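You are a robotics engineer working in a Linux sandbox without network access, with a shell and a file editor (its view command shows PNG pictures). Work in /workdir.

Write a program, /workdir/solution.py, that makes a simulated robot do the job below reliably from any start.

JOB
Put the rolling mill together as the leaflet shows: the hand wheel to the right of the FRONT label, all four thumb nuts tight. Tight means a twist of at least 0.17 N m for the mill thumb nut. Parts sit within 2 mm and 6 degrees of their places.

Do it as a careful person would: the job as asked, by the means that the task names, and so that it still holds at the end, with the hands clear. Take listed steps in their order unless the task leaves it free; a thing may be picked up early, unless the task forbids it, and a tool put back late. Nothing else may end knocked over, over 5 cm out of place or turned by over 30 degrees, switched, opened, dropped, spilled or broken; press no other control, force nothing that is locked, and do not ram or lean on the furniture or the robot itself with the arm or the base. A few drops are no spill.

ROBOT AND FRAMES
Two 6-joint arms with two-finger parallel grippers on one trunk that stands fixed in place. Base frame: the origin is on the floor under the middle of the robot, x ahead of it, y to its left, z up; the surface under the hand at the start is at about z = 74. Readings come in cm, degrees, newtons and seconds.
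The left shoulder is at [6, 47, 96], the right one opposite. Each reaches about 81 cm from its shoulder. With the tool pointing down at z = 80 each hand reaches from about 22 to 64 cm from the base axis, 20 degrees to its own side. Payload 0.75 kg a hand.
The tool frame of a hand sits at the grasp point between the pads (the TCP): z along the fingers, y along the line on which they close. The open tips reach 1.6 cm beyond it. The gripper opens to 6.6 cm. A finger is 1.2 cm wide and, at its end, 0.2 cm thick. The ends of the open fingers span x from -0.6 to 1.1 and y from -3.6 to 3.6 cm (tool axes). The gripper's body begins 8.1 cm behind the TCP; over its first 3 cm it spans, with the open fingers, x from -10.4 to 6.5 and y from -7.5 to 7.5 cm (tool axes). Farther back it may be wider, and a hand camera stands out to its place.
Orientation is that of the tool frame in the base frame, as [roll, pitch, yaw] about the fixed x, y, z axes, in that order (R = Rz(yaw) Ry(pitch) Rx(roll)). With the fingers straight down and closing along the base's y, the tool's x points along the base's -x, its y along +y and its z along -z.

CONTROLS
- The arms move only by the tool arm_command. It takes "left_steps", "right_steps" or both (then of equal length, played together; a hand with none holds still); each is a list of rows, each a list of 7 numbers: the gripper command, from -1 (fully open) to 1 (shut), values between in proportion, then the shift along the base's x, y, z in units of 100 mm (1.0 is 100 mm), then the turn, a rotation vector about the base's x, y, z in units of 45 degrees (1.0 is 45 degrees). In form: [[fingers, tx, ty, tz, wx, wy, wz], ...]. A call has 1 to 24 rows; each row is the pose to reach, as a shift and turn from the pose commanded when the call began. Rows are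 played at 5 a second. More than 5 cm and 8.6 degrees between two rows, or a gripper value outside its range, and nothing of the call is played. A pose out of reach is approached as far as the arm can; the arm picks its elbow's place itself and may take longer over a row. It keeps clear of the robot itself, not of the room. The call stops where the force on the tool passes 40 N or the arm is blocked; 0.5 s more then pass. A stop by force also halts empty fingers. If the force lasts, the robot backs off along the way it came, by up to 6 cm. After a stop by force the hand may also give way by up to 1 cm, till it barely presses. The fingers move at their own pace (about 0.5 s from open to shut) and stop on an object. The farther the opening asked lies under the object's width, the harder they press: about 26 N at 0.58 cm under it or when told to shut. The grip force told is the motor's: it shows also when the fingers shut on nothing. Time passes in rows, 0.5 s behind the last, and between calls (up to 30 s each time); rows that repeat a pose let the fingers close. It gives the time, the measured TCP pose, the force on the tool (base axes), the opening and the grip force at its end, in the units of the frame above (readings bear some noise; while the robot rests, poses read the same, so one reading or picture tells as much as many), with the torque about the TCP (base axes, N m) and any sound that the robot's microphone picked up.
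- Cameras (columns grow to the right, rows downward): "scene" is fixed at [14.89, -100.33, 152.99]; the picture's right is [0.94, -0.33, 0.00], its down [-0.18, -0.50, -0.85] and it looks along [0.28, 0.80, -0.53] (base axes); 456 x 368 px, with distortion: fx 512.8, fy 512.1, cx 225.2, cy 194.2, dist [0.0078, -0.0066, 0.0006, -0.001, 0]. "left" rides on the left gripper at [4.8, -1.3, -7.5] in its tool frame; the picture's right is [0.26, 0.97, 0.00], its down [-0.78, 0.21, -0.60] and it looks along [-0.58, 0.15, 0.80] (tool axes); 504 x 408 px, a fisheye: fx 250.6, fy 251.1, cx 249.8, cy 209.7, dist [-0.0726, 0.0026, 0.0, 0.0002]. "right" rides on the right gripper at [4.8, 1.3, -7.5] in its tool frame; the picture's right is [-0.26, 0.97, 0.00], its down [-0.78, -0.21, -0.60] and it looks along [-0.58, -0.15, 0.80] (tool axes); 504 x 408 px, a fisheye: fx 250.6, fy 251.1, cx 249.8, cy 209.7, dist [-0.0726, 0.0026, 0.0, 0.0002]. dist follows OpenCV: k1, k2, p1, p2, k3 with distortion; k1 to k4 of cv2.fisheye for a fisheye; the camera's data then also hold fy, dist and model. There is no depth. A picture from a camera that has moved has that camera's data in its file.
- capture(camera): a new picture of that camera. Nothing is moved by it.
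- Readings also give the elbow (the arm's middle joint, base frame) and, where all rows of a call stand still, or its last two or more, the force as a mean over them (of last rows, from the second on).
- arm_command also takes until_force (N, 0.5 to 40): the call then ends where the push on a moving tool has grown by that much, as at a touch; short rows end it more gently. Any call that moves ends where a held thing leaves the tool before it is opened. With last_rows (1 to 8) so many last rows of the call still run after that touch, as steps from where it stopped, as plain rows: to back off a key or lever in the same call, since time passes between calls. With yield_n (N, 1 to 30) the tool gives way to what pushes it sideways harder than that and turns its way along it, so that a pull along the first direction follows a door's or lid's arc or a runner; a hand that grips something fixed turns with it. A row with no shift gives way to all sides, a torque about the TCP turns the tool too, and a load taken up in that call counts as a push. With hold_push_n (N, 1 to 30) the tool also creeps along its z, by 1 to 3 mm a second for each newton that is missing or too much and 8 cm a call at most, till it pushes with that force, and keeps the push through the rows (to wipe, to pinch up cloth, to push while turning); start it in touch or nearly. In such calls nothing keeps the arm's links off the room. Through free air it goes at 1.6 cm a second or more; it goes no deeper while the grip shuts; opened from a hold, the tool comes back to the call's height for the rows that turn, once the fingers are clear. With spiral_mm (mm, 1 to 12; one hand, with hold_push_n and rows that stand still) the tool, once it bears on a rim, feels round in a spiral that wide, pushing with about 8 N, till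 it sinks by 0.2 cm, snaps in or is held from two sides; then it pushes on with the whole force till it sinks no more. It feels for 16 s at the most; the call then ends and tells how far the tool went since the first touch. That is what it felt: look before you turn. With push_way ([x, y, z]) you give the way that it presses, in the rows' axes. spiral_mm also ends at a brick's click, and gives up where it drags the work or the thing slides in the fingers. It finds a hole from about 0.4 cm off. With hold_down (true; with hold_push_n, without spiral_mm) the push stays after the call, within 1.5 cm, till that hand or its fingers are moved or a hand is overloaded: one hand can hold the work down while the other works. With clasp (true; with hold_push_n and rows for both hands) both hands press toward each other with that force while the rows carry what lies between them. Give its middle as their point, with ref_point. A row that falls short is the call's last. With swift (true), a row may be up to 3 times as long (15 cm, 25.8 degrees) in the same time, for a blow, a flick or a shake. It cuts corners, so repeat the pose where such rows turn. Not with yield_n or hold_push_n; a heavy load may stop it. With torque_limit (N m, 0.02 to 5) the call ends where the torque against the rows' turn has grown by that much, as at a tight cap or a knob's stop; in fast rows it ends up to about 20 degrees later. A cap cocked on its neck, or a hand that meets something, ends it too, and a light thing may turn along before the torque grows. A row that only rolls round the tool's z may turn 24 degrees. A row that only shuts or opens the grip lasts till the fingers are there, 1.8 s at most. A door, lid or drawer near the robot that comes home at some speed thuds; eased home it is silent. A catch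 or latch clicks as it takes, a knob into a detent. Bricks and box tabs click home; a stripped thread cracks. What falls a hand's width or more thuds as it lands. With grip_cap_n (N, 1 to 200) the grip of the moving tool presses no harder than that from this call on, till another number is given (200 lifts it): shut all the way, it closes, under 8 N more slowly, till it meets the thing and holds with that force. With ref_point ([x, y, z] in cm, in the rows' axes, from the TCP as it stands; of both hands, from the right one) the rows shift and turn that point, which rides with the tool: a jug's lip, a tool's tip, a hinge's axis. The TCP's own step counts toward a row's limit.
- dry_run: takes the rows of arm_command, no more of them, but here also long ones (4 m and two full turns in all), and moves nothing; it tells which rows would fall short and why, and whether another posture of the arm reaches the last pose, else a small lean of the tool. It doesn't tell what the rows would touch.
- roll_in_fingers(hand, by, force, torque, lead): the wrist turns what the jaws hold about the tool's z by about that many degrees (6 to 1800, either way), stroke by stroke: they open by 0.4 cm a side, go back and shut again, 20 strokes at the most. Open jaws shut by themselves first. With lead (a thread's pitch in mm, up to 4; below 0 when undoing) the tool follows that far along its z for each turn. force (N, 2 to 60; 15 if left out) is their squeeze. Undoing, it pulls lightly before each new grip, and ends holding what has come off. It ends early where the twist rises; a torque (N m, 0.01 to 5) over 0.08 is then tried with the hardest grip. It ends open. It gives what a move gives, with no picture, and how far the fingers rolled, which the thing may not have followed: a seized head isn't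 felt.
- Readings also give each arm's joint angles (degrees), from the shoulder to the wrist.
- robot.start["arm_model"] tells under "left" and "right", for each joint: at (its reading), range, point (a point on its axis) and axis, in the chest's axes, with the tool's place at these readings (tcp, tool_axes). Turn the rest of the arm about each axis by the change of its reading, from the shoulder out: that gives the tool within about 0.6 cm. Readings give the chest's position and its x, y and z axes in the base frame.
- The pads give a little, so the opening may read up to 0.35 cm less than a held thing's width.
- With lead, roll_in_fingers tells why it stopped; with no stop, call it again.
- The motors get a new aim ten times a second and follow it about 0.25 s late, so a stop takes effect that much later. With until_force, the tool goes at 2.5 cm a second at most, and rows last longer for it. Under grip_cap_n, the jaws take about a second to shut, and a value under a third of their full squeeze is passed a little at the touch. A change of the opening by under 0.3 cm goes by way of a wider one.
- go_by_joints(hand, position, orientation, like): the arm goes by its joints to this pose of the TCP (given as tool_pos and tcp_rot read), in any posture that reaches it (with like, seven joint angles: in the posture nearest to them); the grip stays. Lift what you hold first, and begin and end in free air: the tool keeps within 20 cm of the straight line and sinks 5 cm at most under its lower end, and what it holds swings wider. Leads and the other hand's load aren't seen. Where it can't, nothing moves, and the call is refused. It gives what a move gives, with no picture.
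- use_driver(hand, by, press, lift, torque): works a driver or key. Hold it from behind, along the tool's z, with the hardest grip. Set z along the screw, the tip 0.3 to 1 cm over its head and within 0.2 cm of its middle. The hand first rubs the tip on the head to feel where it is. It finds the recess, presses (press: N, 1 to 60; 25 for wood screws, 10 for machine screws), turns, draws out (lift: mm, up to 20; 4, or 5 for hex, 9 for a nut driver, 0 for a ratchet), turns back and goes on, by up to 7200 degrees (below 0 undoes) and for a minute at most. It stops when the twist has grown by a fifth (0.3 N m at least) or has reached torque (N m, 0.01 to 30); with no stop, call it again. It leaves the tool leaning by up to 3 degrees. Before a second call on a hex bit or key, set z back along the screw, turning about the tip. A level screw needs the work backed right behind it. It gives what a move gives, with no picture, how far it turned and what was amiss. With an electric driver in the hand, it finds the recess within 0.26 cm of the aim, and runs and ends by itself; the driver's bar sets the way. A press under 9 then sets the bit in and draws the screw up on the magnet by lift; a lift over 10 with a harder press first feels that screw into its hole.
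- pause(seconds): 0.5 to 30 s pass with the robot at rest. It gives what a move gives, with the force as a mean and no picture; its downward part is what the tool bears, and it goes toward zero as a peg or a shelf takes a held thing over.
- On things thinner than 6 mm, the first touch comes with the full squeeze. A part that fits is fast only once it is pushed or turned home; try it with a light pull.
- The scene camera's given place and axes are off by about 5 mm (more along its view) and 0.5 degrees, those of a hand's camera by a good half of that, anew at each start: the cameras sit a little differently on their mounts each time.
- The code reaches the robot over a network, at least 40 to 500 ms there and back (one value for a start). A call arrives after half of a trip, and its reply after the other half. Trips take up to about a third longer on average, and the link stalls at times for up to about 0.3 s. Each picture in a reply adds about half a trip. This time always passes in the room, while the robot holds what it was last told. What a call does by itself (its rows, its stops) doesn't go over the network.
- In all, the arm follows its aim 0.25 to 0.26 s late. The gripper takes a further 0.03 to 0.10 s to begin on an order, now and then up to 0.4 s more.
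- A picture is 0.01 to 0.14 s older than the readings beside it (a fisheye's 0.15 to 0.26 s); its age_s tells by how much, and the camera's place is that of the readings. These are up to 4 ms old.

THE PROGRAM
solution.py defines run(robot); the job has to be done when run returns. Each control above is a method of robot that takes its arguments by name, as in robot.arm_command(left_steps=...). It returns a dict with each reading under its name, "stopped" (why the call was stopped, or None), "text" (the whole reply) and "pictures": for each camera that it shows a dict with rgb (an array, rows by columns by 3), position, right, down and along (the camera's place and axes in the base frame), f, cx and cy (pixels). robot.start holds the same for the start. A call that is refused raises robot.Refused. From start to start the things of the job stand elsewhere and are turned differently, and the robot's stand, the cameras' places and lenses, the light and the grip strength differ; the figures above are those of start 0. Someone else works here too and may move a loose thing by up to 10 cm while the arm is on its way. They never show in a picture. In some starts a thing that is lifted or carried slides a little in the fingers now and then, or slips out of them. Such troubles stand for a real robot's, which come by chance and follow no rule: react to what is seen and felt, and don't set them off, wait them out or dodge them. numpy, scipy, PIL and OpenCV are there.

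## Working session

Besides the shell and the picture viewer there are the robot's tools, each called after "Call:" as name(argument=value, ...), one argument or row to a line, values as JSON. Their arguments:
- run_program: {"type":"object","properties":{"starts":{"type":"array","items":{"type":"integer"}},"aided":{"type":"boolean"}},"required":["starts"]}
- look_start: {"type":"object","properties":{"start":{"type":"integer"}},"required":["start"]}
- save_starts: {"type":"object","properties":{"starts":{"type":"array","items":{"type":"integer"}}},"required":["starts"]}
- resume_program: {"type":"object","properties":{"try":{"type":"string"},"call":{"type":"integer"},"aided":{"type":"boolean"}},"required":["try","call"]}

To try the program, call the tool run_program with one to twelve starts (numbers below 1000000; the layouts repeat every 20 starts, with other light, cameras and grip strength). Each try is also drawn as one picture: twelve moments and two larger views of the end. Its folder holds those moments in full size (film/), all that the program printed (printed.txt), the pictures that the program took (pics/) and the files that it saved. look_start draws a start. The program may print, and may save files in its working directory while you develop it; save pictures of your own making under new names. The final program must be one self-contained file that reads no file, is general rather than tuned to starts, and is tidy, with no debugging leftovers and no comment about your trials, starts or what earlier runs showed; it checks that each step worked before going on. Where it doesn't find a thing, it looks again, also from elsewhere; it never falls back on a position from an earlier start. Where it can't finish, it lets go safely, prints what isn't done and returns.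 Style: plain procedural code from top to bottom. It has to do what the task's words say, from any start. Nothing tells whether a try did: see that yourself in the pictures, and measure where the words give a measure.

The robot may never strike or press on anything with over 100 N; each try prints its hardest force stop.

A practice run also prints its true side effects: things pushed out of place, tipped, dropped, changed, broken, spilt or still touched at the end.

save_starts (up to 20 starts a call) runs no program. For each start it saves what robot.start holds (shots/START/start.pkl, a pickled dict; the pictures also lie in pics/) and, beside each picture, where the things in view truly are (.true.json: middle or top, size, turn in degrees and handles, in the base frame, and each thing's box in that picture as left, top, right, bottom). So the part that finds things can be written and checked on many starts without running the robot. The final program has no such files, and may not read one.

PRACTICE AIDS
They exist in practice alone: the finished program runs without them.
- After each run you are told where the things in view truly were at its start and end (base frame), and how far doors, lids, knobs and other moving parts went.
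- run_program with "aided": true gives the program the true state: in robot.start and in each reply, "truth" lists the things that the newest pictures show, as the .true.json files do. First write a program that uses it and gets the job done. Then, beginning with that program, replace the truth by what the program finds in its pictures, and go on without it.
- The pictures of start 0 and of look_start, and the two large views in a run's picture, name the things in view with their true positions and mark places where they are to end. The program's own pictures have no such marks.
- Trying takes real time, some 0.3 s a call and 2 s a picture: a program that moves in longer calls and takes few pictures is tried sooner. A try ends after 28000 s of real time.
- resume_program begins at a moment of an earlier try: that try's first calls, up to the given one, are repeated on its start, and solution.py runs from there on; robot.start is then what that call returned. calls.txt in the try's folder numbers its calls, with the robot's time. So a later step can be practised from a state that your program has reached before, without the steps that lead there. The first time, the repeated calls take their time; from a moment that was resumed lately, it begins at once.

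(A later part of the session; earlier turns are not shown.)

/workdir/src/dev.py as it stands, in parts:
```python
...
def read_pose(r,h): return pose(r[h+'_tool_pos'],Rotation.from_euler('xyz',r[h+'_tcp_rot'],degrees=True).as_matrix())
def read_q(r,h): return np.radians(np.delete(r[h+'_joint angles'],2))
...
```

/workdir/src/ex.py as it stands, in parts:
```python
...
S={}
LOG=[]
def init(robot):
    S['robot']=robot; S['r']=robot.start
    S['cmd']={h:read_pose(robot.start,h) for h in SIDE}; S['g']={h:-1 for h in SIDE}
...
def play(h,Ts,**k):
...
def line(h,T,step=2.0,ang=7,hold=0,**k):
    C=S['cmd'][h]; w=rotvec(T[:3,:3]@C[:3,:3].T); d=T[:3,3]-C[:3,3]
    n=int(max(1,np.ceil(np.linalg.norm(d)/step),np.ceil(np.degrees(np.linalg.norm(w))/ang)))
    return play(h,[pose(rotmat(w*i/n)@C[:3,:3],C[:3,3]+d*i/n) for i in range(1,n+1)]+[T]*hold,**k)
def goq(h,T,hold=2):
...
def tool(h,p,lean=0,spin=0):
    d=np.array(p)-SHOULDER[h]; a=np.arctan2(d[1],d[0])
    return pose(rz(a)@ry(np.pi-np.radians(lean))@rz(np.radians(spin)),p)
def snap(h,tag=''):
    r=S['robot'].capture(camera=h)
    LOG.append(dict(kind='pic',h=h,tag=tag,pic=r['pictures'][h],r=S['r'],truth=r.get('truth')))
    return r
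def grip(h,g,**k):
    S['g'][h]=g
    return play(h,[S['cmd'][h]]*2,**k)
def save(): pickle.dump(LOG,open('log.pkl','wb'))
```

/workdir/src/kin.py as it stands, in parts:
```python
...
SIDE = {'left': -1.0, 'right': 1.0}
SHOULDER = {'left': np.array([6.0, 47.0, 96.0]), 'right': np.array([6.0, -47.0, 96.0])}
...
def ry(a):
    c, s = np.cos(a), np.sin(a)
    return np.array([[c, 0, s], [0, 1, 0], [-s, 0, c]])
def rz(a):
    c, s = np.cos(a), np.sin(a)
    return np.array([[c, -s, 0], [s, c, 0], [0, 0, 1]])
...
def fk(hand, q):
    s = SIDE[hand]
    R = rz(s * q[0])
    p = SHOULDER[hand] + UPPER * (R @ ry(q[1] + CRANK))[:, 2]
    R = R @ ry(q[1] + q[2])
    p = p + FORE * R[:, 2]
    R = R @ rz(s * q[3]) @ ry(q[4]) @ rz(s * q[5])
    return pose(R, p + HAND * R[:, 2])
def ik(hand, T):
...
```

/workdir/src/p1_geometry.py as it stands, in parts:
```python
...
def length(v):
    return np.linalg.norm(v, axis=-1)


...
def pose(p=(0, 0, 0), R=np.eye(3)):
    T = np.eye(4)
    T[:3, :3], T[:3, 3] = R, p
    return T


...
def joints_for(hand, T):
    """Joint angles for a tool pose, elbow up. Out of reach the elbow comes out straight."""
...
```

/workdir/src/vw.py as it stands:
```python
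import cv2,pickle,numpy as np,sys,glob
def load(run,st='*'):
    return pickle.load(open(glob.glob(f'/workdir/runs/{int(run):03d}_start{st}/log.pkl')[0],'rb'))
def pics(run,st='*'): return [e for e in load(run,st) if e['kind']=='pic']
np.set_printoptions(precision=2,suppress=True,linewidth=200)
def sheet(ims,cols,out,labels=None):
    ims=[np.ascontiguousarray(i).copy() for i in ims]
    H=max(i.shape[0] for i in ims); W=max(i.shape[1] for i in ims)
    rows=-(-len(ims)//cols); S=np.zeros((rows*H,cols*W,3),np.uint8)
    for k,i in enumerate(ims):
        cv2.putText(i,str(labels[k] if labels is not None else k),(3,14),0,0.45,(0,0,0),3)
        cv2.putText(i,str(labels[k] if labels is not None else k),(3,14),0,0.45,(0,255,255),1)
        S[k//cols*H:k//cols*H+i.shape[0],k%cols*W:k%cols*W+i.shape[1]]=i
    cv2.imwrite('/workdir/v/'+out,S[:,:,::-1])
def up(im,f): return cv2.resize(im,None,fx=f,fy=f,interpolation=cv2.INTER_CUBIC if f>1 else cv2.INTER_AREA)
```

View /workdir/v/a.png

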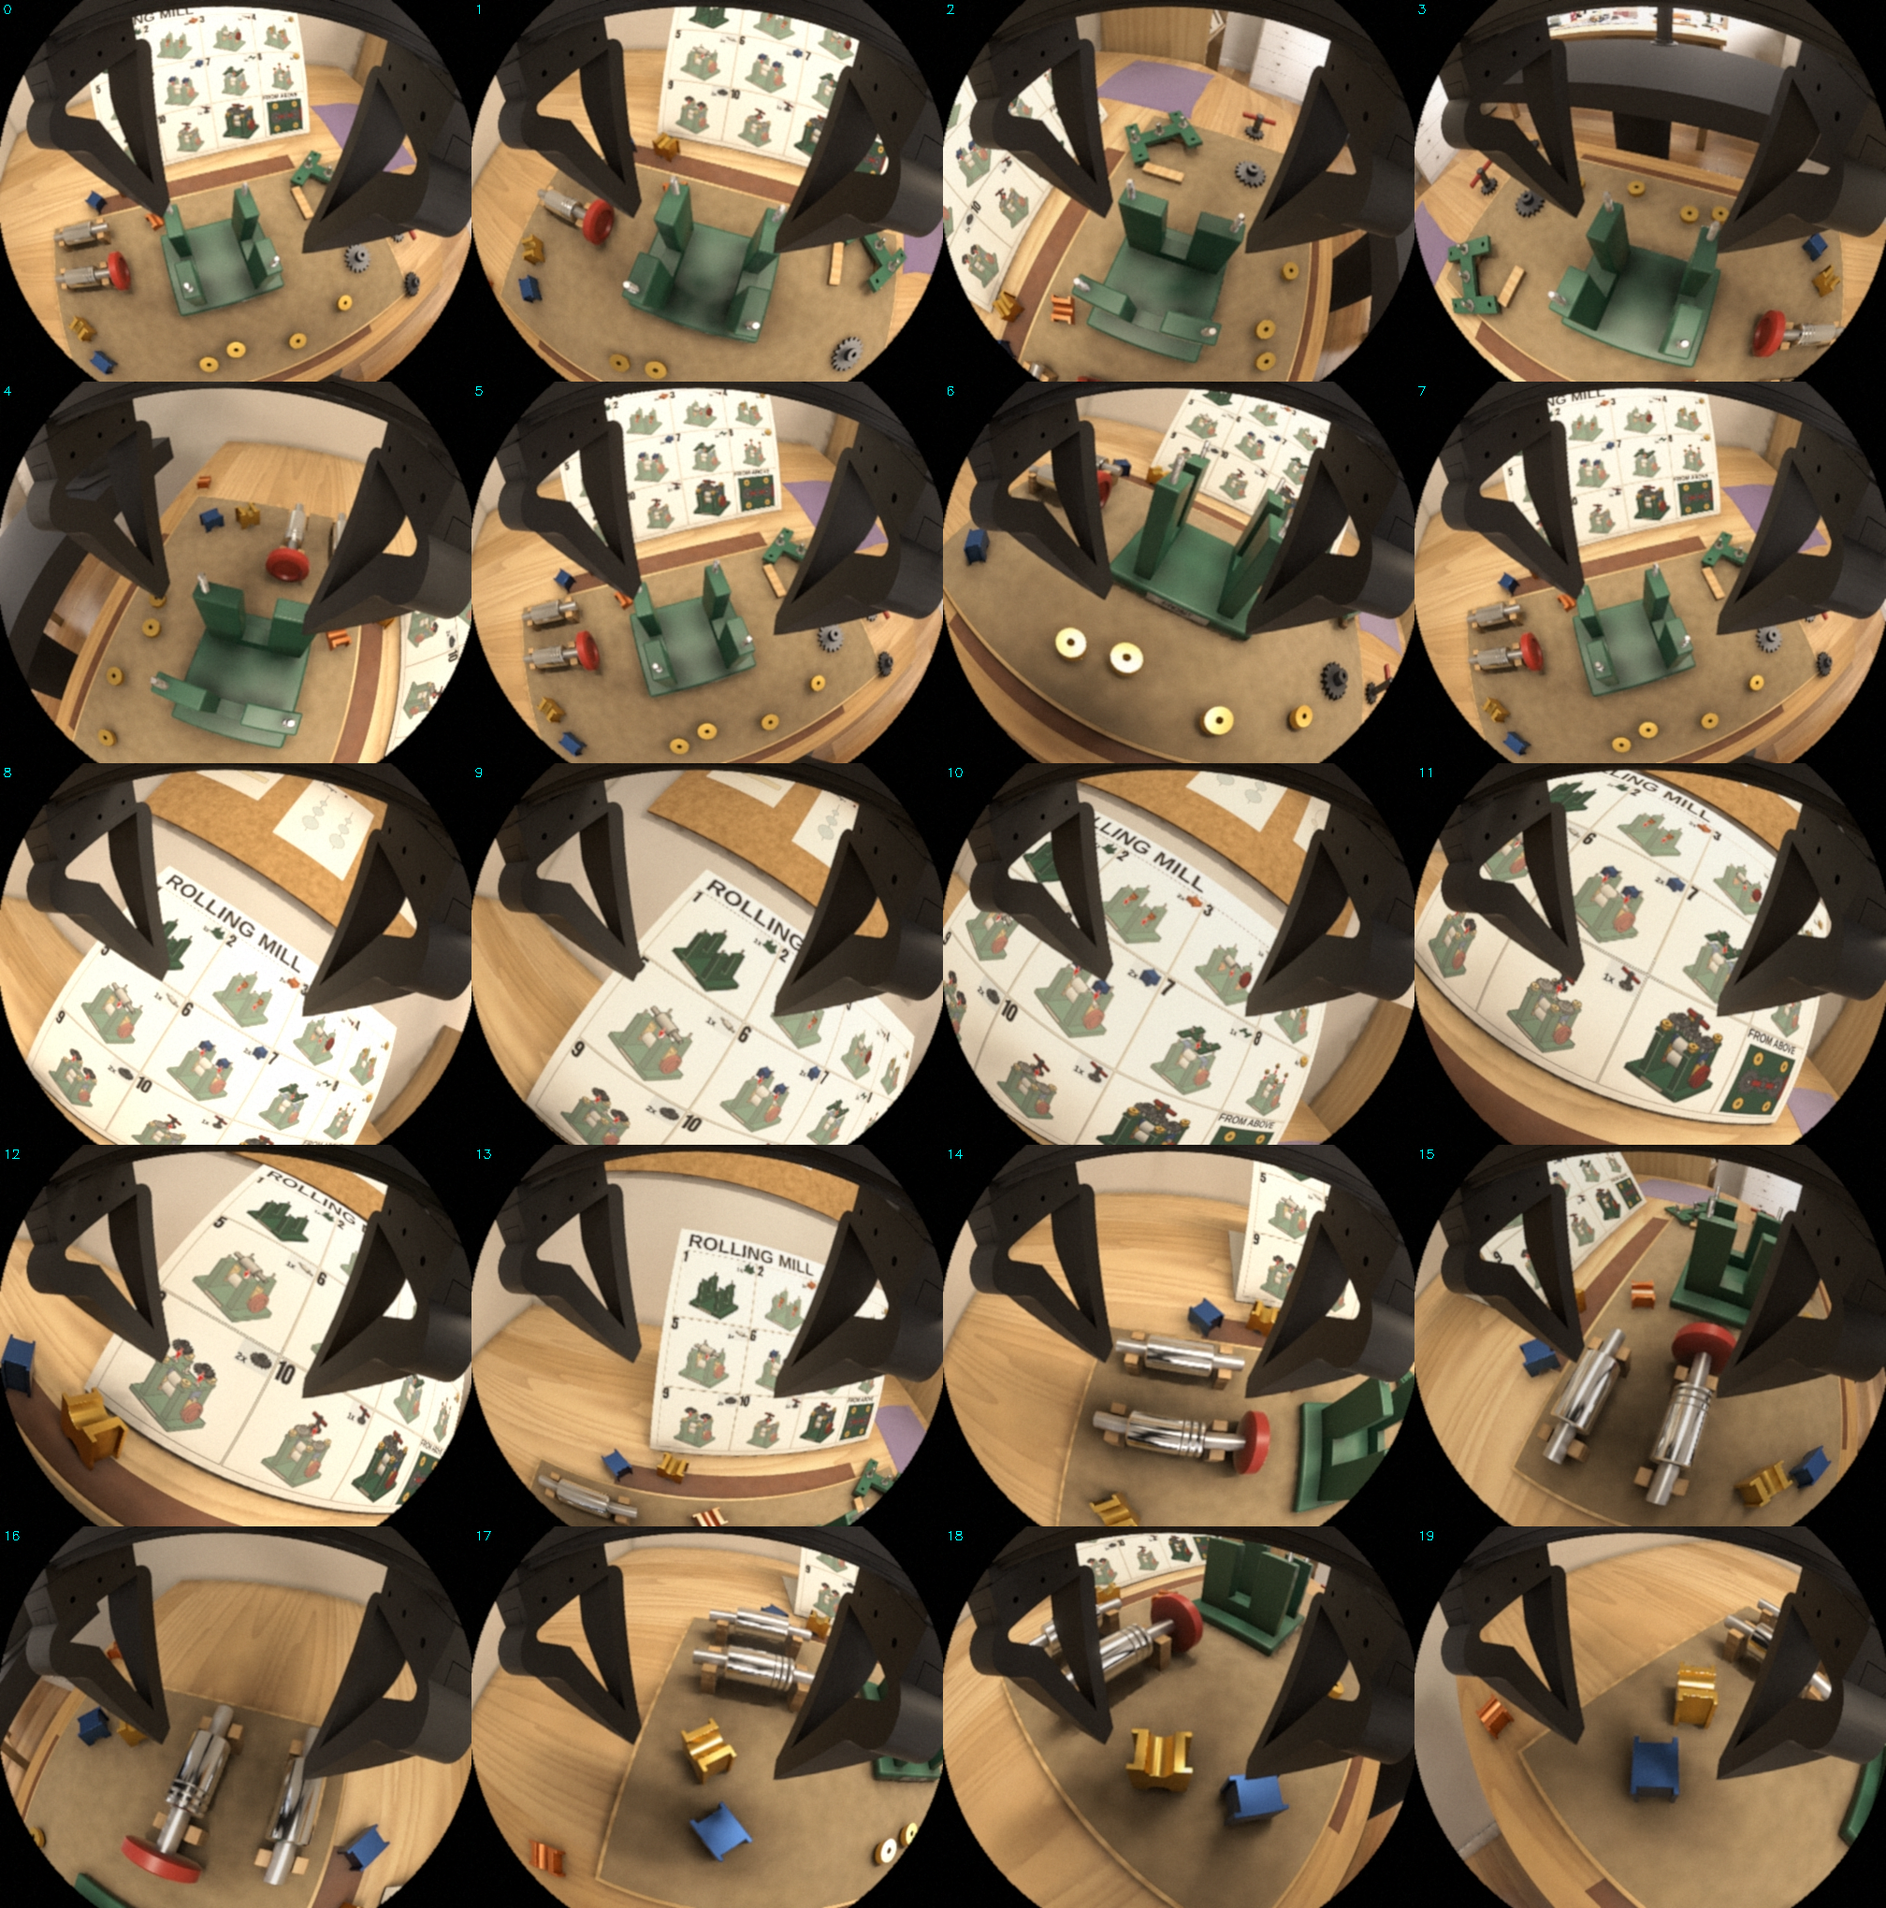

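```bash
cd /workdir/runs && for r in 005_start19 006_start19 008_start19; do echo "== $r"; tail -n +3 $r/solution.py; done; head -c 2500 008_start19/out.txt
```

```text
== 005_start19
def st(h,tag=''):
    r=S['r']; print(tag,'cmd',S['cmd'][h][:3,3],'err',read_pose(r,h)[:3,3]-S['cmd'][h][:3,3],'F',r[h+'_force'],'gap',r[h+'_finger_gap'],r[h+'_finger_force'])
def down(p,yaw=0): return pose(rz(np.radians(yaw))@ry(np.pi),p)
def run(robot):
    init(robot)
    goq('right',tool('right',[30,-25,100]))
    h='left'
    goq(h,down([46,22.3,92])); st(h); snap(h)
    line(h,down([46,22.3,84.3]),step=1); st(h); snap(h)
    grip(h,1); st(h); snap(h)
    for k in range(1,7):
        line(h,down([46-0.5*k,22.3+k,84.3]),step=0.3); st(h); r=snap(h)
        print([ (x['centre'],x['yaw'],x['tilt']) for x in r.get('truth',[]) if 'frame' in x['name']])
        if S['r']['stopped']: break
    grip(h,-1); st(h)
    line(h,pose(S['cmd'][h][:3,:3],S['cmd'][h][:3,3]+[0,0,10])); snap(h)
    save()
== 006_start19
def st(h,tag=''):
    r=S['r']; print(tag,'cmd',S['cmd'][h][:3,3],'err',read_pose(r,h)[:3,3]-S['cmd'][h][:3,3],'F',r[h+'_force'],'gap',r[h+'_finger_gap'],r[h+'_finger_force'])
def down(p,yaw=0): return pose(rz(np.radians(yaw))@ry(np.pi),p)
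def run(robot):
    init(robot)
    goq('right',tool('right',[30,-25,100]))
    h='left'
    goq(h,down([46,22.3,92])); st(h)
    line(h,down([46,22.3,82.3]),step=1); st(h)
    grip(h,1); st(h); snap(h)
    line(h,down([44,12,82.3]),step=0.5); st(h); r=snap(h)
    line(h,down([44,12,85.3]),step=0.3); st(h); r=snap(h)
    line(h,down([44,12,82.3]),step=0.3); st(h); r=snap(h)
    grip(h,-1); st(h)
    line(h,pose(S['cmd'][h][:3,:3],S['cmd'][h][:3,3]+[0,0,12]))
    goq(h,down([50,15,95],-90)); r=snap(h)
    print([ (x['centre'],x['yaw'],x['tilt']) for x in r.get('truth',[]) if 'frame' in x['name']],len(r['truth']))
    goq('right',tool('right',[30,-55,100],0,90)); r=snap('right');r=snap(h)
    print([ (x['centre'],x['yaw'],x['tilt']) for x in r.get('truth',[]) if 'frame' in x['name']],len(r['truth']))
    save()
== 008_start19
def down(p,yaw=0): return pose(rz(np.radians(yaw))@ry(np.pi),p)
def run(robot):
    init(robot)
    goq('right',tool('right',[30,-25,100]))
    h='left'
    p=np.array([49,16,92.]); goq(h,down(p))
    def t(tag): LOG[-1]['tag']=tag
    for k in range(6): play(h,[down(p)]); t('zero')
    for ax in range(3):
        for d in list(np.arange(0.1,1.25,.1))+list(np.arange(1.1,-1.05,-.1))+list(np.arange(-.9,0.05,.1)):
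            play(h,[down(p+d*rz(-.62)[:,ax])]); t('ax%d'%ax)
    rng=np.random.default_rng(0)
    for mode in ('plain','dither','dither2'):
      for k in range(12):
        T=down(p+rng.uniform(-1,1,3)); q=ik(h,T)
        if mode=='plain': play(h,[T]*3)
        elif mode=='dither': play(h,[T]+[fk(h,q+np.radians([1,2,-2,1.5,1.5,1])*a*(-1)**i) for i,a in enumerate(np.linspace(1.5,0,14))])
        else: play(h,[T]+[fk(h,q+np.radians([1,2,2,1.5,1.5,1])*a*(-1)**(i//2)) for i,a in enumerate(np.linspace(0.7,0,20))])
        t(mode)
    save()head: cannot open '008_start19/out.txt' for reading: No such file or directory
```

```bash
cd /workdir/src && cat > truth.py <<'E'
import json,glob,numpy as np
KIND={'bronze bearing block':'bronze','hand wheel roller':'wheel','double bearing block':'double','plain roller':'roller','blue bearing cap':'cap','mill yoke':'yoke','adjusting gear':'gear','gap handle':'handle','mill thumb nut':'nut','mill frame':'frame'}
def layout(s):
    out={}
    for f in glob.glob(f'/workdir/shots/{s%20}/pics/*.true.json'):
        for t in json.load(open(f))['things']:
            out[(t['name'],tuple(t['centre']))]=dict(t,kind=KIND.get(t['name'],t['name']))
    return list(out.values())
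if __name__=='__main__':
    import cv2
    im=np.full((700,1300,3),255,np.uint8)
    col=dict(bronze=(0,80,200),double=(0,200,230),cap=(200,60,0),yoke=(0,140,0),gear=(60,60,60),handle=(0,0,255),nut=(200,0,200),wheel=(150,150,255),roller=(180,180,180))
    px=lambda p:(int(700-p[1]*10),int(850-p[0]*10))
    for s in range(20):
        L=layout(s)
        if len(L)!=16: print(s,len(L),[t['kind'] for t in L])
        for t in L:
            cv2.circle(im,px(t['centre']),6,col.get(t['kind'],(0,0,0)),-1 if t['tilt']<4 or t['kind'] in('wheel','roller') else 2); cv2.putText(im,str(s),tuple(np.add(px(t['centre']),(6,4)).tolist()),0,.33,(0,0,0))
    for y in (47,-47):
        for r in (58.5,66,72): cv2.circle(im,px((6,y)),int(r*10),(0,0,0),1)
    for x in range(20,90,10): cv2.putText(im,str(x),px((x,68)),0,.5,(0,0,0))
    for y in range(-50,70,10): cv2.putText(im,str(y),px((16,y)),0,.5,(0,0,0))
    cv2.rectangle(im,px((54-6.25,3-7.5)),px((54+6.25,10.5)),(0,140,0))
    cv2.imwrite('/workdir/v/a.png',im)
    for k in col: print(k,[(s,t['tilt']) for s in range(20) for t in layout(s) if t['kind']==k and t['tilt']>3 and k not in('wheel','roller')])
E
python truth.py
```

```text
bronze [(2, 22), (4, 24), (9, 25), (10, 15), (11, 35), (12, 14), (12, 16), (14, 25), (15, 14)]
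double [(1, 14), (1, 90), (3, 19), (4, 23), (5, 24), (5, 13), (6, 19), (6, 23), (8, 15), (9, 15), (10, 19), (10, 90), (13, 22), (13, 15), (14, 21), (16, 19), (17, 16), (18, 90)]
cap [(1, 19), (3, 26), (4, 22), (5, 20), (11, 21), (12, 19), (15, 17), (16, 20), (17, 25), (18, 14)]
yoke [(0, 11), (2, 9), (3, 12), (4, 7), (5, 9), (7, 9), (10, 9), (11, 8), (12, 10), (15, 11), (16, 11), (19, 13)]
gear [(0, 13), (2, 11), (3, 12), (4, 16), (4, 9), (6, 10), (6, 17), (10, 11), (10, 12), (11, 10), (12, 10), (13, 12), (13, 11), (14, 16), (16, 13), (17, 10), (19, 13)]
handle [(1, 18), (13, 13)]
nut []
wheel []
roller []
```

View /workdir/v/a.png

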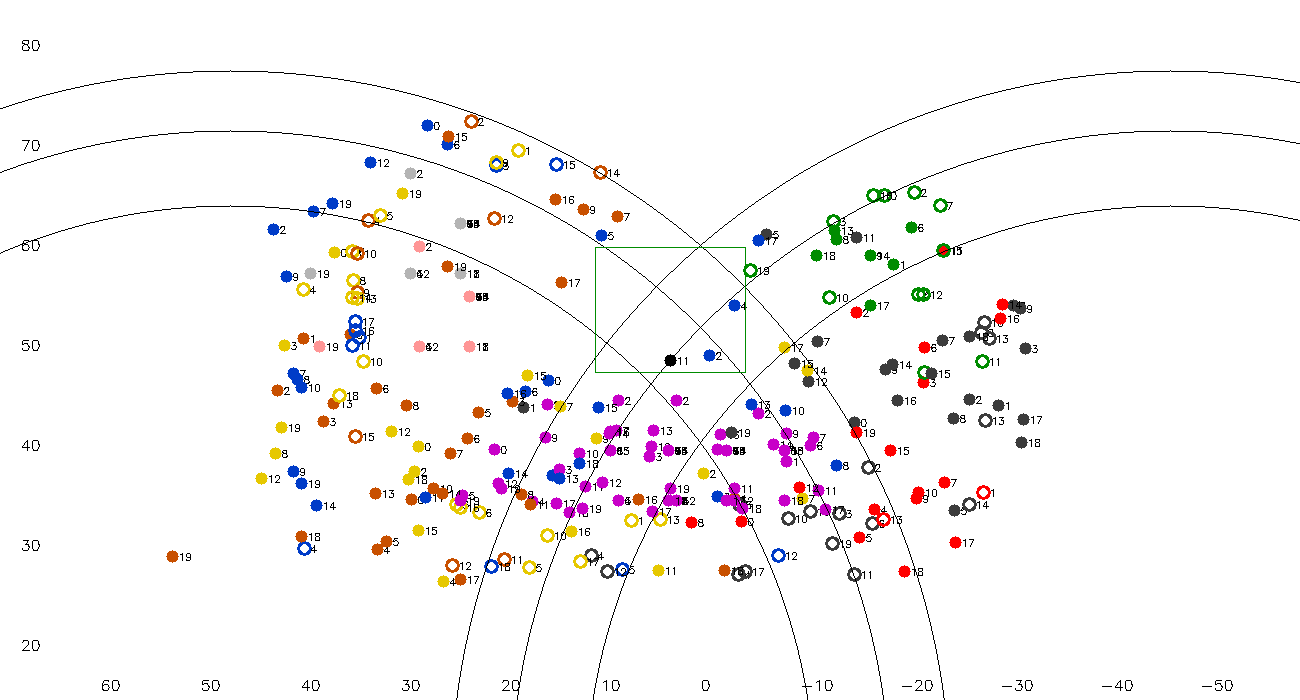

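```bash
cd /workdir && cat > solution.py <<'E'
import sys,os; sys.path.insert(0,'/workdir/src')
from ex import *
from truth import layout
def down(p,yaw=0): return pose(rz(np.radians(yaw))@ry(np.pi),p)
def run(robot):
    init(robot); st=int(os.getcwd().split('start')[-1])
    if st%20==19:
        goq('right',tool('right',[30,-25,100]))
        h='left'; T=down([49,16,92.]) if st==19 else tool(h,[54,3,92.],30); goq(h,T); q=ik(h,T)
        def t(tag,**k): LOG[-1].update(tag=tag,**k)
        for d in list(np.arange(0,1.5,.1))+list(np.arange(1.5,-2,-.1))+list(np.arange(-2,1.5,.1)):
            play(h,[fk(h,q+np.radians([.5,1,-1,1.5,1.5,1.5])*d)]); t('ramp')
        E=np.array([read_q(e['r'],h)-ik(h,e['cmd']) for e in LOG if e.get('tag')=='ramp'])
        mid=(E.max(0)+E.min(0))/2; half=np.ptp(E,axis=0)/2
        rng=np.random.default_rng(0)
        for k in range(140):
            now=read_q(S['r'],h); base=now-mid
            a=half*rng.uniform(.7,2.2,6)*np.where(rng.normal(size=6)>(base-q)/half,1,-1)
            play(h,[fk(h,base),fk(h,base+a),fk(h,base)]); t('pulse',a=a,now=now,half=half,mid=mid)
        save(); return
    for h in SIDE: goq(h,tool(h,[32,-SIDE[h]*35,100]))
    for h in SIDE:
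        for g in (0.6,0,-.5,-1): grip(h,g); snap(h,'finger')
        n={}
        for t in sorted(layout(st),key=lambda t:t['tilt']):
            c=np.array(t['centre']); d=c-SHOULDER[h]; k=t['kind']
            if not 30<np.hypot(*d[:2])<56.5 or n.get(k,0)>=1: continue
            n[k]=1; top=t['foot_top_z'][1]
            up=7 if k in('yoke','wheel','roller') else 3.5
            goq(h,tool(h,[c[0],c[1],95]))
            for lean,spin in ((0,-135),(0,-45),(0,45),(0,135),(30,0)):
                T=tool(h,[c[0],c[1],top+up],lean,spin)
                if lean: T[:3,3]-=d/np.linalg.norm(d[:2])*[2,2,0]
                if goq(h,T): snap(h,k); LOG[-1]['thing']=t
            goq(h,tool(h,[c[0],c[1],95]))
        goq(h,tool(h,[32,-SIDE[h]*35,100]))
    save()
E
```

```text
(no output)
```

Call:
run_program(
  starts=[19,39,24,31,38],
  aided=true,
)

```text
start 19: the program ran to its end; ended at 260 s after 227 calls; force stops 0; side effects: none; picture: runs/010_start19/film.png
truly, at the start (base frame, cm): bronze bearing block middle [58.4, 25.3, 75.6], turned 24.0 degrees; bronze bearing block middle [29.4, 52.8, 74.8], turned 13.0 degrees; hand wheel roller middle [50.4, 38.1, 77.9], turned -90.0 degrees; double bearing block middle [42.3, 41.9, 76.3], turned 130.0 degrees; double bearing block middle [65.7, 29.8, 75.5], turned 163.0 degrees; plain roller middle [57.7, 39.0, 77.9], turned -90.0 degrees; blue bearing cap middle [64.7, 36.8, 75.2], turned -41.0 degrees; blue bearing cap middle [36.7, 39.9, 76.0], turned -44.0 degrees; mill yoke middle [58.0, -5.0, 77.1], turned 37.0 degrees; adjusting gear middle [30.7, -13.2, 75.6], turned 50.0 degrees; adjusting gear middle [41.8, -3.1, 75.8], turned 76.0 degrees; gap handle middle [41.8, -15.6, 76.4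], turned -175.0 degrees; mill thumb nut middle [35.0, 24.0, 75.5], turned -90.0 degrees; mill thumb nut middle [36.2, 19.9, 75.5], turned 67.0 degrees; mill thumb nut middle [34.2, 11.8, 75.5], turned -70.0 degrees; mill thumb nut middle [36.2, 3.0, 75.5], turned 131.0 degrees
truly, at the end (base frame, cm): bronze bearing block middle [58.4, 25.3, 75.6], turned 24.0 degrees; bronze bearing block middle [29.4, 52.8, 74.8], turned 13.0 degrees; hand wheel roller middle [50.4, 38.1, 77.9], turned -90.0 degrees; double bearing block middle [42.3, 41.9, 76.3], turned 130.0 degrees; double bearing block middle [65.7, 29.8, 75.5], turned 163.0 degrees; plain roller middle [57.7, 39.0, 77.9], turned -90.0 degrees; blue bearing cap middle [64.7, 36.8, 75.2], turned -41.0 degrees; blue bearing cap middle [36.7, 39.9, 76.0], turned -44.0 degrees; mill yoke middle [58.0, -5.0, 77.1], turned 37.0 degrees; adjusting gear middle [30.7, -13.2, 75.6], turned 50.0 degrees; adjusting gear middle [41.8, -3.1, 75.8], turned 76.0 degrees; gap handle middle [41.8, -15.6, 76.4], turned -175.0 degrees; mill thumb nut middle [35.0, 24.0, 75.5], turned -90.0 degrees; mill thumb nut middle [36.2, 19.9, 75.5], turned 67.0 degrees; mill thumb nut middle [34.2, 11.8, 75.5], turned -70.0 degrees; mill thumb nut middle [36.2, 3.0, 75.5], turned 131.0 degrees

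start 39: the program crashed; ended at 211 s after 203 calls; force stops 0; side effects: none; picture: runs/010_start39/film.png
truly, at the start (base frame, cm): bronze bearing block middle [58.4, 25.3, 75.6], turned 24.0 degrees; bronze bearing block middle [29.4, 52.8, 74.8], turned 13.0 degrees; hand wheel roller middle [50.4, 38.1, 77.9], turned -90.0 degrees; double bearing block middle [42.3, 41.9, 76.3], turned 130.0 degrees; double bearing block middle [65.7, 29.8, 75.5], turned 163.0 degrees; plain roller middle [57.7, 39.0, 77.9], turned -90.0 degrees; blue bearing cap middle [64.7, 36.8, 75.2], turned -41.0 degrees; blue bearing cap middle [36.7, 39.9, 76.0], turned -44.0 degrees; mill yoke middle [58.0, -5.0, 77.1], turned 37.0 degrees; adjusting gear middle [30.7, -13.2, 75.6], turned 50.0 degrees; adjusting gear middle [41.8, -3.1, 75.8], turned 76.0 degrees; gap handle middle [41.8, -15.6, 76.4], turned -175.0 degrees; mill thumb nut middle [35.0, 24.0, 75.5], turned -90.0 degrees; mill thumb nut middle [36.2, 19.9, 75.5], turned 67.0 degrees; mill thumb nut middle [34.2, 11.8, 75.5], turned -70.0 degrees; mill thumb nut middle [36.2, 3.0, 75.5], turned 131.0 degrees
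truly, at the end (base frame, cm): bronze bearing block middle [58.4, 25.3, 75.6], turned 24.0 degrees; bronze bearing block middle [29.4, 52.8, 74.8], turned 13.0 degrees; hand wheel roller middle [50.4, 38.1, 77.9], turned -90.0 degrees; double bearing block middle [42.3, 41.9, 76.3], turned 130.0 degrees; double bearing block middle [65.7, 29.8, 75.5], turned 163.0 degrees; plain roller middle [57.7, 39.0, 77.9], turned -90.0 degrees; blue bearing cap middle [64.7, 36.8, 75.2], turned -41.0 degrees; blue bearing cap middle [36.7, 39.9, 76.0], turned -44.0 degrees; mill yoke middle [58.0, -5.0, 77.1], turned 37.0 degrees; adjusting gear middle [30.7, -13.2, 75.6], turned 50.0 degrees; adjusting gear middle [41.8, -3.1, 75.8], turned 76.0 degrees; gap handle middle [41.8, -15.6, 76.4], turned -175.0 degrees; mill thumb nut middle [35.0, 24.0, 75.5], turned -90.0 degrees; mill thumb nut middle [36.2, 19.9, 75.5], turned 67.0 degrees; mill thumb nut middle [34.2, 11.8, 75.5], turned -70.0 degrees; mill thumb nut middle [36.2, 3.0, 75.5], turned 131.0 degrees
Traceback (most recent call last):
  File "solution.py", line 19, in run
    play(h,[fk(h,base),fk(h,base+a),fk(h,base)]); t('pulse',a=a,now=now,half=half,mid=mid)
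    ~~~~^^^^^^^^^^^^^^^^^^^^^^^^^^^^^^^^^^^^^^^^
  File "/workdir/src/ex.py", line 16, in play
    r=S['robot'].arm_command(**{h+'_steps':[row(h,T) for T in part]},**k)
Refused: row 2 steps farther than a row can; nothing moved

start 24: the program ran to its end; ended at 250 s after 128 calls; force stops 0; side effects: none; picture: runs/010_start24/film.png
truly, at the start (base frame, cm): bronze bearing block middle [30.1, 32.3, 75.6], turned 133.0 degrees; bronze bearing block middle [63.0, 33.2, 75.2], turned 178.0 degrees; hand wheel roller middle [50.4, 28.1, 77.9], turned -90.0 degrees; double bearing block middle [56.1, 39.7, 75.9], turned -73.0 degrees; double bearing block middle [26.9, 25.7, 75.5], turned 3.0 degrees; plain roller middle [57.7, 29.0, 77.9], turned -90.0 degrees; blue bearing cap middle [54.5, -3.4, 76.0], turned -120.0 degrees; blue bearing cap middle [30.2, 39.6, 75.6], turned -61.0 degrees; mill yoke middle [47.8, -22.4, 76.3], turned -79.0 degrees; adjusting gear middle [29.5, 10.9, 75.7], turned -85.0 degrees; adjusting gear middle [27.6, -3.8, 75.4], turned 66.0 degrees; gap handle middle [34.1, -17.4, 77.2], turned 53.0 degrees; mill thumb nut middle [34.9, 16.8, 75.5], turned -148.0 degrees; mill thumb nut middle [35.0, 8.2, 75.5], turned -90.0 degrees; mill thumb nut middle [35.0, 2.4, 75.5], turned -90.0 degrees; mill thumb nut middle [35.0, -3.4, 75.5], turned -90.0 degrees
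truly, at the end (base frame, cm): bronze bearing block middle [30.1, 32.3, 75.6], turned 133.0 degrees; bronze bearing block middle [63.0, 33.2, 75.2], turned 178.0 degrees; hand wheel roller middle [50.4, 28.1, 77.9], turned -90.0 degrees; double bearing block middle [56.1, 39.7, 75.9], turned -73.0 degrees; double bearing block middle [26.9, 25.7, 75.5], turned 3.0 degrees; plain roller middle [57.7, 29.0, 77.9], turned -90.0 degrees; blue bearing cap middle [54.5, -3.4, 76.0], turned -120.0 degrees; blue bearing cap middle [30.2, 39.6, 75.6], turned -61.0 degrees; mill yoke middle [47.8, -22.4, 76.3], turned -79.0 degrees; adjusting gear middle [29.5, 10.9, 75.7], turned -85.0 degrees; adjusting gear middle [27.6, -3.8, 75.4], turned 66.0 degrees; gap handle middle [34.1, -17.4, 77.2], turned 53.0 degrees; mill thumb nut middle [34.9, 16.8, 75.5], turned -148.0 degrees; mill thumb nut middle [35.0, 8.2, 75.5], turned -90.0 degrees; mill thumb nut middle [35.0, 2.4, 75.5], turned -90.0 degrees; mill thumb nut middle [35.0, -3.4, 75.5], turned -90.0 degrees

start 31: the program ran to its end; ended at 252 s after 124 calls; force stops 0; side effects: mill middle on the floor; picture: runs/010_start31/film.png
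truly, at the start (base frame, cm): bronze bearing block middle [29.1, 19.6, 75.4], turned 162.0 degrees; bronze bearing block middle [34.6, 17.0, 75.6], turned -23.0 degrees; hand wheel roller middle [50.4, 23.1, 77.9], turned -90.0 degrees; double bearing block middle [28.0, 4.2, 75.5], turned -156.0 degrees; double bearing block middle [59.2, 6.9, 76.3], turned -16.0 degrees; plain roller middle [57.7, 24.0, 77.9], turned -90.0 degrees; blue bearing cap middle [50.5, 34.8, 75.6], turned 121.0 degrees; blue bearing cap middle [35.3, 27.5, 76.0], turned -141.0 degrees; mill yoke middle [48.9, -28.2, 76.3], turned 105.0 degrees; adjusting gear middle [61.3, -15.6, 75.8], turned 88.0 degrees; adjusting gear middle [27.6, -15.4, 75.4], turned -123.0 degrees; gap handle middle [60.0, -24.4, 77.2], turned -66.0 degrees; mill thumb nut middle [36.4, 11.5, 75.5], turned 53.0 degrees; mill thumb nut middle [35.0, 3.2, 75.5], turned -90.0 degrees; mill thumb nut middle [36.2, -3.4, 75.5], turned -75.0 degrees; mill thumb nut middle [36.0, -11.8, 75.5], turned 167.0 degrees
truly, at the end (base frame, cm): bronze bearing block middle [29.1, 19.7, 75.4], turned 165.0 degrees; bronze bearing block middle [34.6, 17.0, 75.6], turned -23.0 degrees; hand wheel roller middle [50.4, 23.1, 77.9], turned -90.0 degrees; double bearing block middle [35.2, -4.6, 1.5], turned -85.0 degrees; double bearing block middle [59.2, 6.9, 76.3], turned -16.0 degrees; plain roller middle [57.7, 24.0, 77.9], turned -90.0 degrees; blue bearing cap middle [50.5, 34.8, 75.6], turned 121.0 degrees; blue bearing cap middle [33.2, 27.5, 76.0], turned -178.0 degrees; mill yoke middle [48.9, -28.2, 76.3], turned 105.0 degrees; adjusting gear middle [61.3, -15.6, 75.8], turned 88.0 degrees; adjusting gear middle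 [27.6, -15.4, 75.4], turned -123.0 degrees; gap handle middle [60.0, -24.4, 77.2], turned -66.0 degrees; mill thumb nut middle [36.4, 11.5, 75.5], turned 53.0 degrees; mill thumb nut middle [35.0, 3.2, 75.5], turned -90.0 degrees; mill thumb nut middle [36.2, -3.4, 75.5], turned -75.0 degrees; mill thumb nut middle [36.0, -11.8, 75.5], turned 167.0 degrees
unreachable [33.64 28.61 80.7 ] [  33.64    7.7   146.11 -180.      3.82  180.  ]
unreachable [ 26.47 -17.05  80.5 ] [  55.65   11.7   139.77  180.      1.47 -180.  ]

start 38: the program ran to its end; ended at 278 s after 122 calls; force stops 0; side effects: none; picture: runs/010_start38/film.png
truly, at the start (base frame, cm): bronze bearing block middle [31.4, 39.9, 74.8], turned 124.0 degrees; bronze bearing block middle [28.0, -2.4, 74.8], turned 28.0 degrees; hand wheel roller middle [50.4, 23.1, 77.9], turned -90.0 degrees; double bearing block middle [37.1, 29.2, 76.3], turned 134.0 degrees; double bearing block middle [45.5, 36.1, 75.2], turned 64.0 degrees; plain roller middle [57.7, 24.0, 77.9], turned -90.0 degrees; blue bearing cap middle [28.4, 20.9, 75.7], turned -62.0 degrees; blue bearing cap middle [38.7, 12.1, 76.0], turned 132.0 degrees; mill yoke middle [59.5, -11.6, 76.1], turned -90.0 degrees; adjusting gear middle [40.8, -32.1, 75.0], turned 40.0 degrees; adjusting gear middle [51.4, -26.9, 75.8], turned -103.0 degrees; gap handle middle [27.9, -20.4, 76.4], turned 108.0 degrees; mill thumb nut middle [33.8, 13.1, 75.5], turned -176.0 degrees; mill thumb nut middle [35.0, 3.2, 75.5], turned -90.0 degrees; mill thumb nut middle [34.2, -4.2, 75.5], turned -129.0 degrees; mill thumb nut middle [35.0, -8.4, 75.5], turned -90.0 degrees
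truly, at the end (base frame, cm): bronze bearing block middle [31.4, 39.9, 74.8], turned 124.0 degrees; bronze bearing block middle [28.0, -2.4, 74.8], turned 28.0 degrees; hand wheel roller middle [50.4, 23.1, 77.9], turned -90.0 degrees; double bearing block middle [37.1, 29.2, 76.3], turned 135.0 degrees; double bearing block middle [45.5, 36.1, 75.2], turned 64.0 degrees; plain roller middle [57.7, 24.0, 77.9], turned -90.0 degrees; blue bearing cap middle [28.4, 20.9, 75.7], turned -62.0 degrees; blue bearing cap middle [38.7, 12.1, 76.0], turned 132.0 degrees; mill yoke middle [59.5, -11.6, 76.1], turned -90.0 degrees; adjusting gear middle [40.8, -32.1, 75.0], turned 40.0 degrees; adjusting gear middle [51.4, -26.9, 75.8], turned -103.0 degrees; gap handle middle [27.9, -20.4, 76.4], turned 108.0 degrees; mill thumb nut middle [33.8, 13.1, 75.5], turned -176.0 degrees; mill thumb nut middle [35.0, 3.2, 75.5], turned -90.0 degrees; mill thumb nut middle [34.2, -4.2, 75.5], turned -129.0 degrees; mill thumb nut middle [35.6, -8.2, 75.5], turned -77.0 degrees
unreachable [35.36 30.19 81.4 ] [  29.78    6.85  144.66  180.      1.51 -180.  ]
unreachable [ 38.96 -32.89  79.5 ] [  23.18   13.38  140.76 -180.      4.13  180.  ]
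unreachable [ 26.63 -21.94  82.3 ] [ 50.54   3.01 147.21 180.     0.23 180.  ]
```

```bash
cd /workdir/src && python -c "
from dev import *
for e in load(10,31):
    if e['kind']=='pic' and e['tag']!='finger':
        h=e['h']; print(h[0],e['tag'],m['cmd'][:3,3],read_pose(e['r'],h)[:3,3]-m['cmd'][:3,3],(read_q(e['r'],h)/DEG).round(),[t['centre'] for t in e['truth'] if t['name']==e['thing']['name'] and length(np.subtract(t['centre'],e['thing']['centre']))<5]) if e['tag'] in('cap','double','bronze') else 0
    elif e['kind']=='move': m=e
L=load(10,19); h='left'
R=[e for e in L if e.get('tag')=='ramp']
Q=np.array([read_q(e['r'],h) for e in R])/DEG; C=np.array([joints_for(h,e['cmd']) for e in R])/DEG
P=[e for e in L if e.get('tag')=='pulse']
print(P[0]['half']/DEG,P[0]['mid']/DEG)
A=np.array([e['a'] for e in P])/DEG; D=np.array([read_q(e['r'],h)-e['now'] for e in P])/DEG
def plot(x,y,lines):
    im=np.full((300,300,3),255,np.uint8); s=max(np.ptp(x),np.ptp(y))*1.1; cx,cy=(x.max()+x.min())/2,(y.max()+y.min())/2
    p=np.c_[150+(x-cx)/s*300,150-(y-cy)/s*300].astype(np.int32)
    for k in np.arange(-10,10,.5): cv2.line(im,(0,int(150+k/s*300)),(300,int(150+k/s*300)),(225,225,225)); cv2.line(im,(int(150+k/s*300),0),(int(150+k/s*300),300),(225,225,225))
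    if lines: cv2.polylines(im,[p],False,(0,0,255))
    for a in p: cv2.circle(im,tuple(a.tolist()),2,(255,0,0),-1)
    return im
sheet([plot(C[:,j],Q[:,j],1) for j in range(5)]+[plot(A[:,j],D[:,j],0) for j in range(5)],5,'a.png')
"
```

```text
l bronze [34.6 17.  79.9] [0.1  0.18 0.46] [ 47.  27. 104.  -2.  49. 136.] [[34.6, 17.0, 75.6]]
l bronze [34.6 17.  79.9] [-0.48  0.18 -0.09] [ 47.  27. 106.  -0.  48.  45.] [[34.6, 17.0, 75.6]]
l bronze [34.6 17.  79.9] [-0.51  0.37  0.18] [ 46.  27. 105.   2.  50. -47.] [[34.6, 17.0, 75.6]]
l bronze [34.6 17.  79.9] [-0.24  0.56  0.21] [  46.   27.  104.   -0.   51. -134.] [[34.6, 17.0, 75.6]]
l bronze [33.22 18.45 79.9 ] [-0.33  0.11 -0.11] [ 46.  16. 133.  35.   2. -35.] [[34.6, 17.0, 75.6]]
l double [28.   4.2 80.6] [-1.24  1.63 -3.58] [ 70.  30. 114. -57.  20.  87.] [[28.0, 4.2, 75.5]]
l double [28.   4.2 80.6] [-1.53  1.37 -3.54] [  52.   36.  101.   44.   44. -105.] [[27.7, 4.1, 75.5]]
l double [28.   4.2 80.6] [-1.18  1.45 -3.67] [  58.   58.   57.   11.   94. -157.] []
l double [28.   4.2 80.6] [-1.17  1.31 -3.62] [  63.   61.   52.    2.   99. -175.] []
l double [27.09  5.98 80.6 ] [-0.61  0.94 -4.06] [  49.   34.  122.  107.   36. -175.] []
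l cap [35.3 27.5 80.7] [-0.93  0.15 -3.24] [ 50.  24. 126. -48.  39. 138.] [[35.3, 27.0, 76.0]]
l cap [35.3 27.5 80.7] [-1.08  0.15 -3.53] [  36.   17.  142. -163.    7.  175.] [[33.3, 27.1, 76.0]]
l cap [35.3 27.5 80.7] [-1.24  0.13 -3.51] [  36.   17.  142. -164.    7.  175.] [[33.1, 27.1, 76.0]]
l cap [35.3 27.5 80.7] [-1.27  0.1  -3.47] [  36.   17.  142. -167.    6.  176.] [[33.1, 27.1, 76.0]]
r double [28.   4.2 80.6] [ 0.14 -0.36  0.19] [  67.   53.   53.   -0.   76. -134.] []
r double [28.   4.2 80.6] [-0.4  -0.64 -1.13] [ 66.  53.  56.   2.  74. -46.] []
r double [28.   4.2 80.6] [-0.03 -0.73 -1.14] [66. 52. 59.  0. 70. 44.] []
r double [28.   4.2 80.6] [-0.07 -0.57 -0.05] [ 67.  52.  57.  -1.  73. 136.] []
r double [27.21  2.36 80.6 ] [-0.46 -0.47 -0.85] [66. 34. 99.  4. 18. -4.] []
[0.4  1.   0.85 0.4  0.47 0.57] [ 0.01  0.81  0.49  0.   -0.47 -0.06]
```

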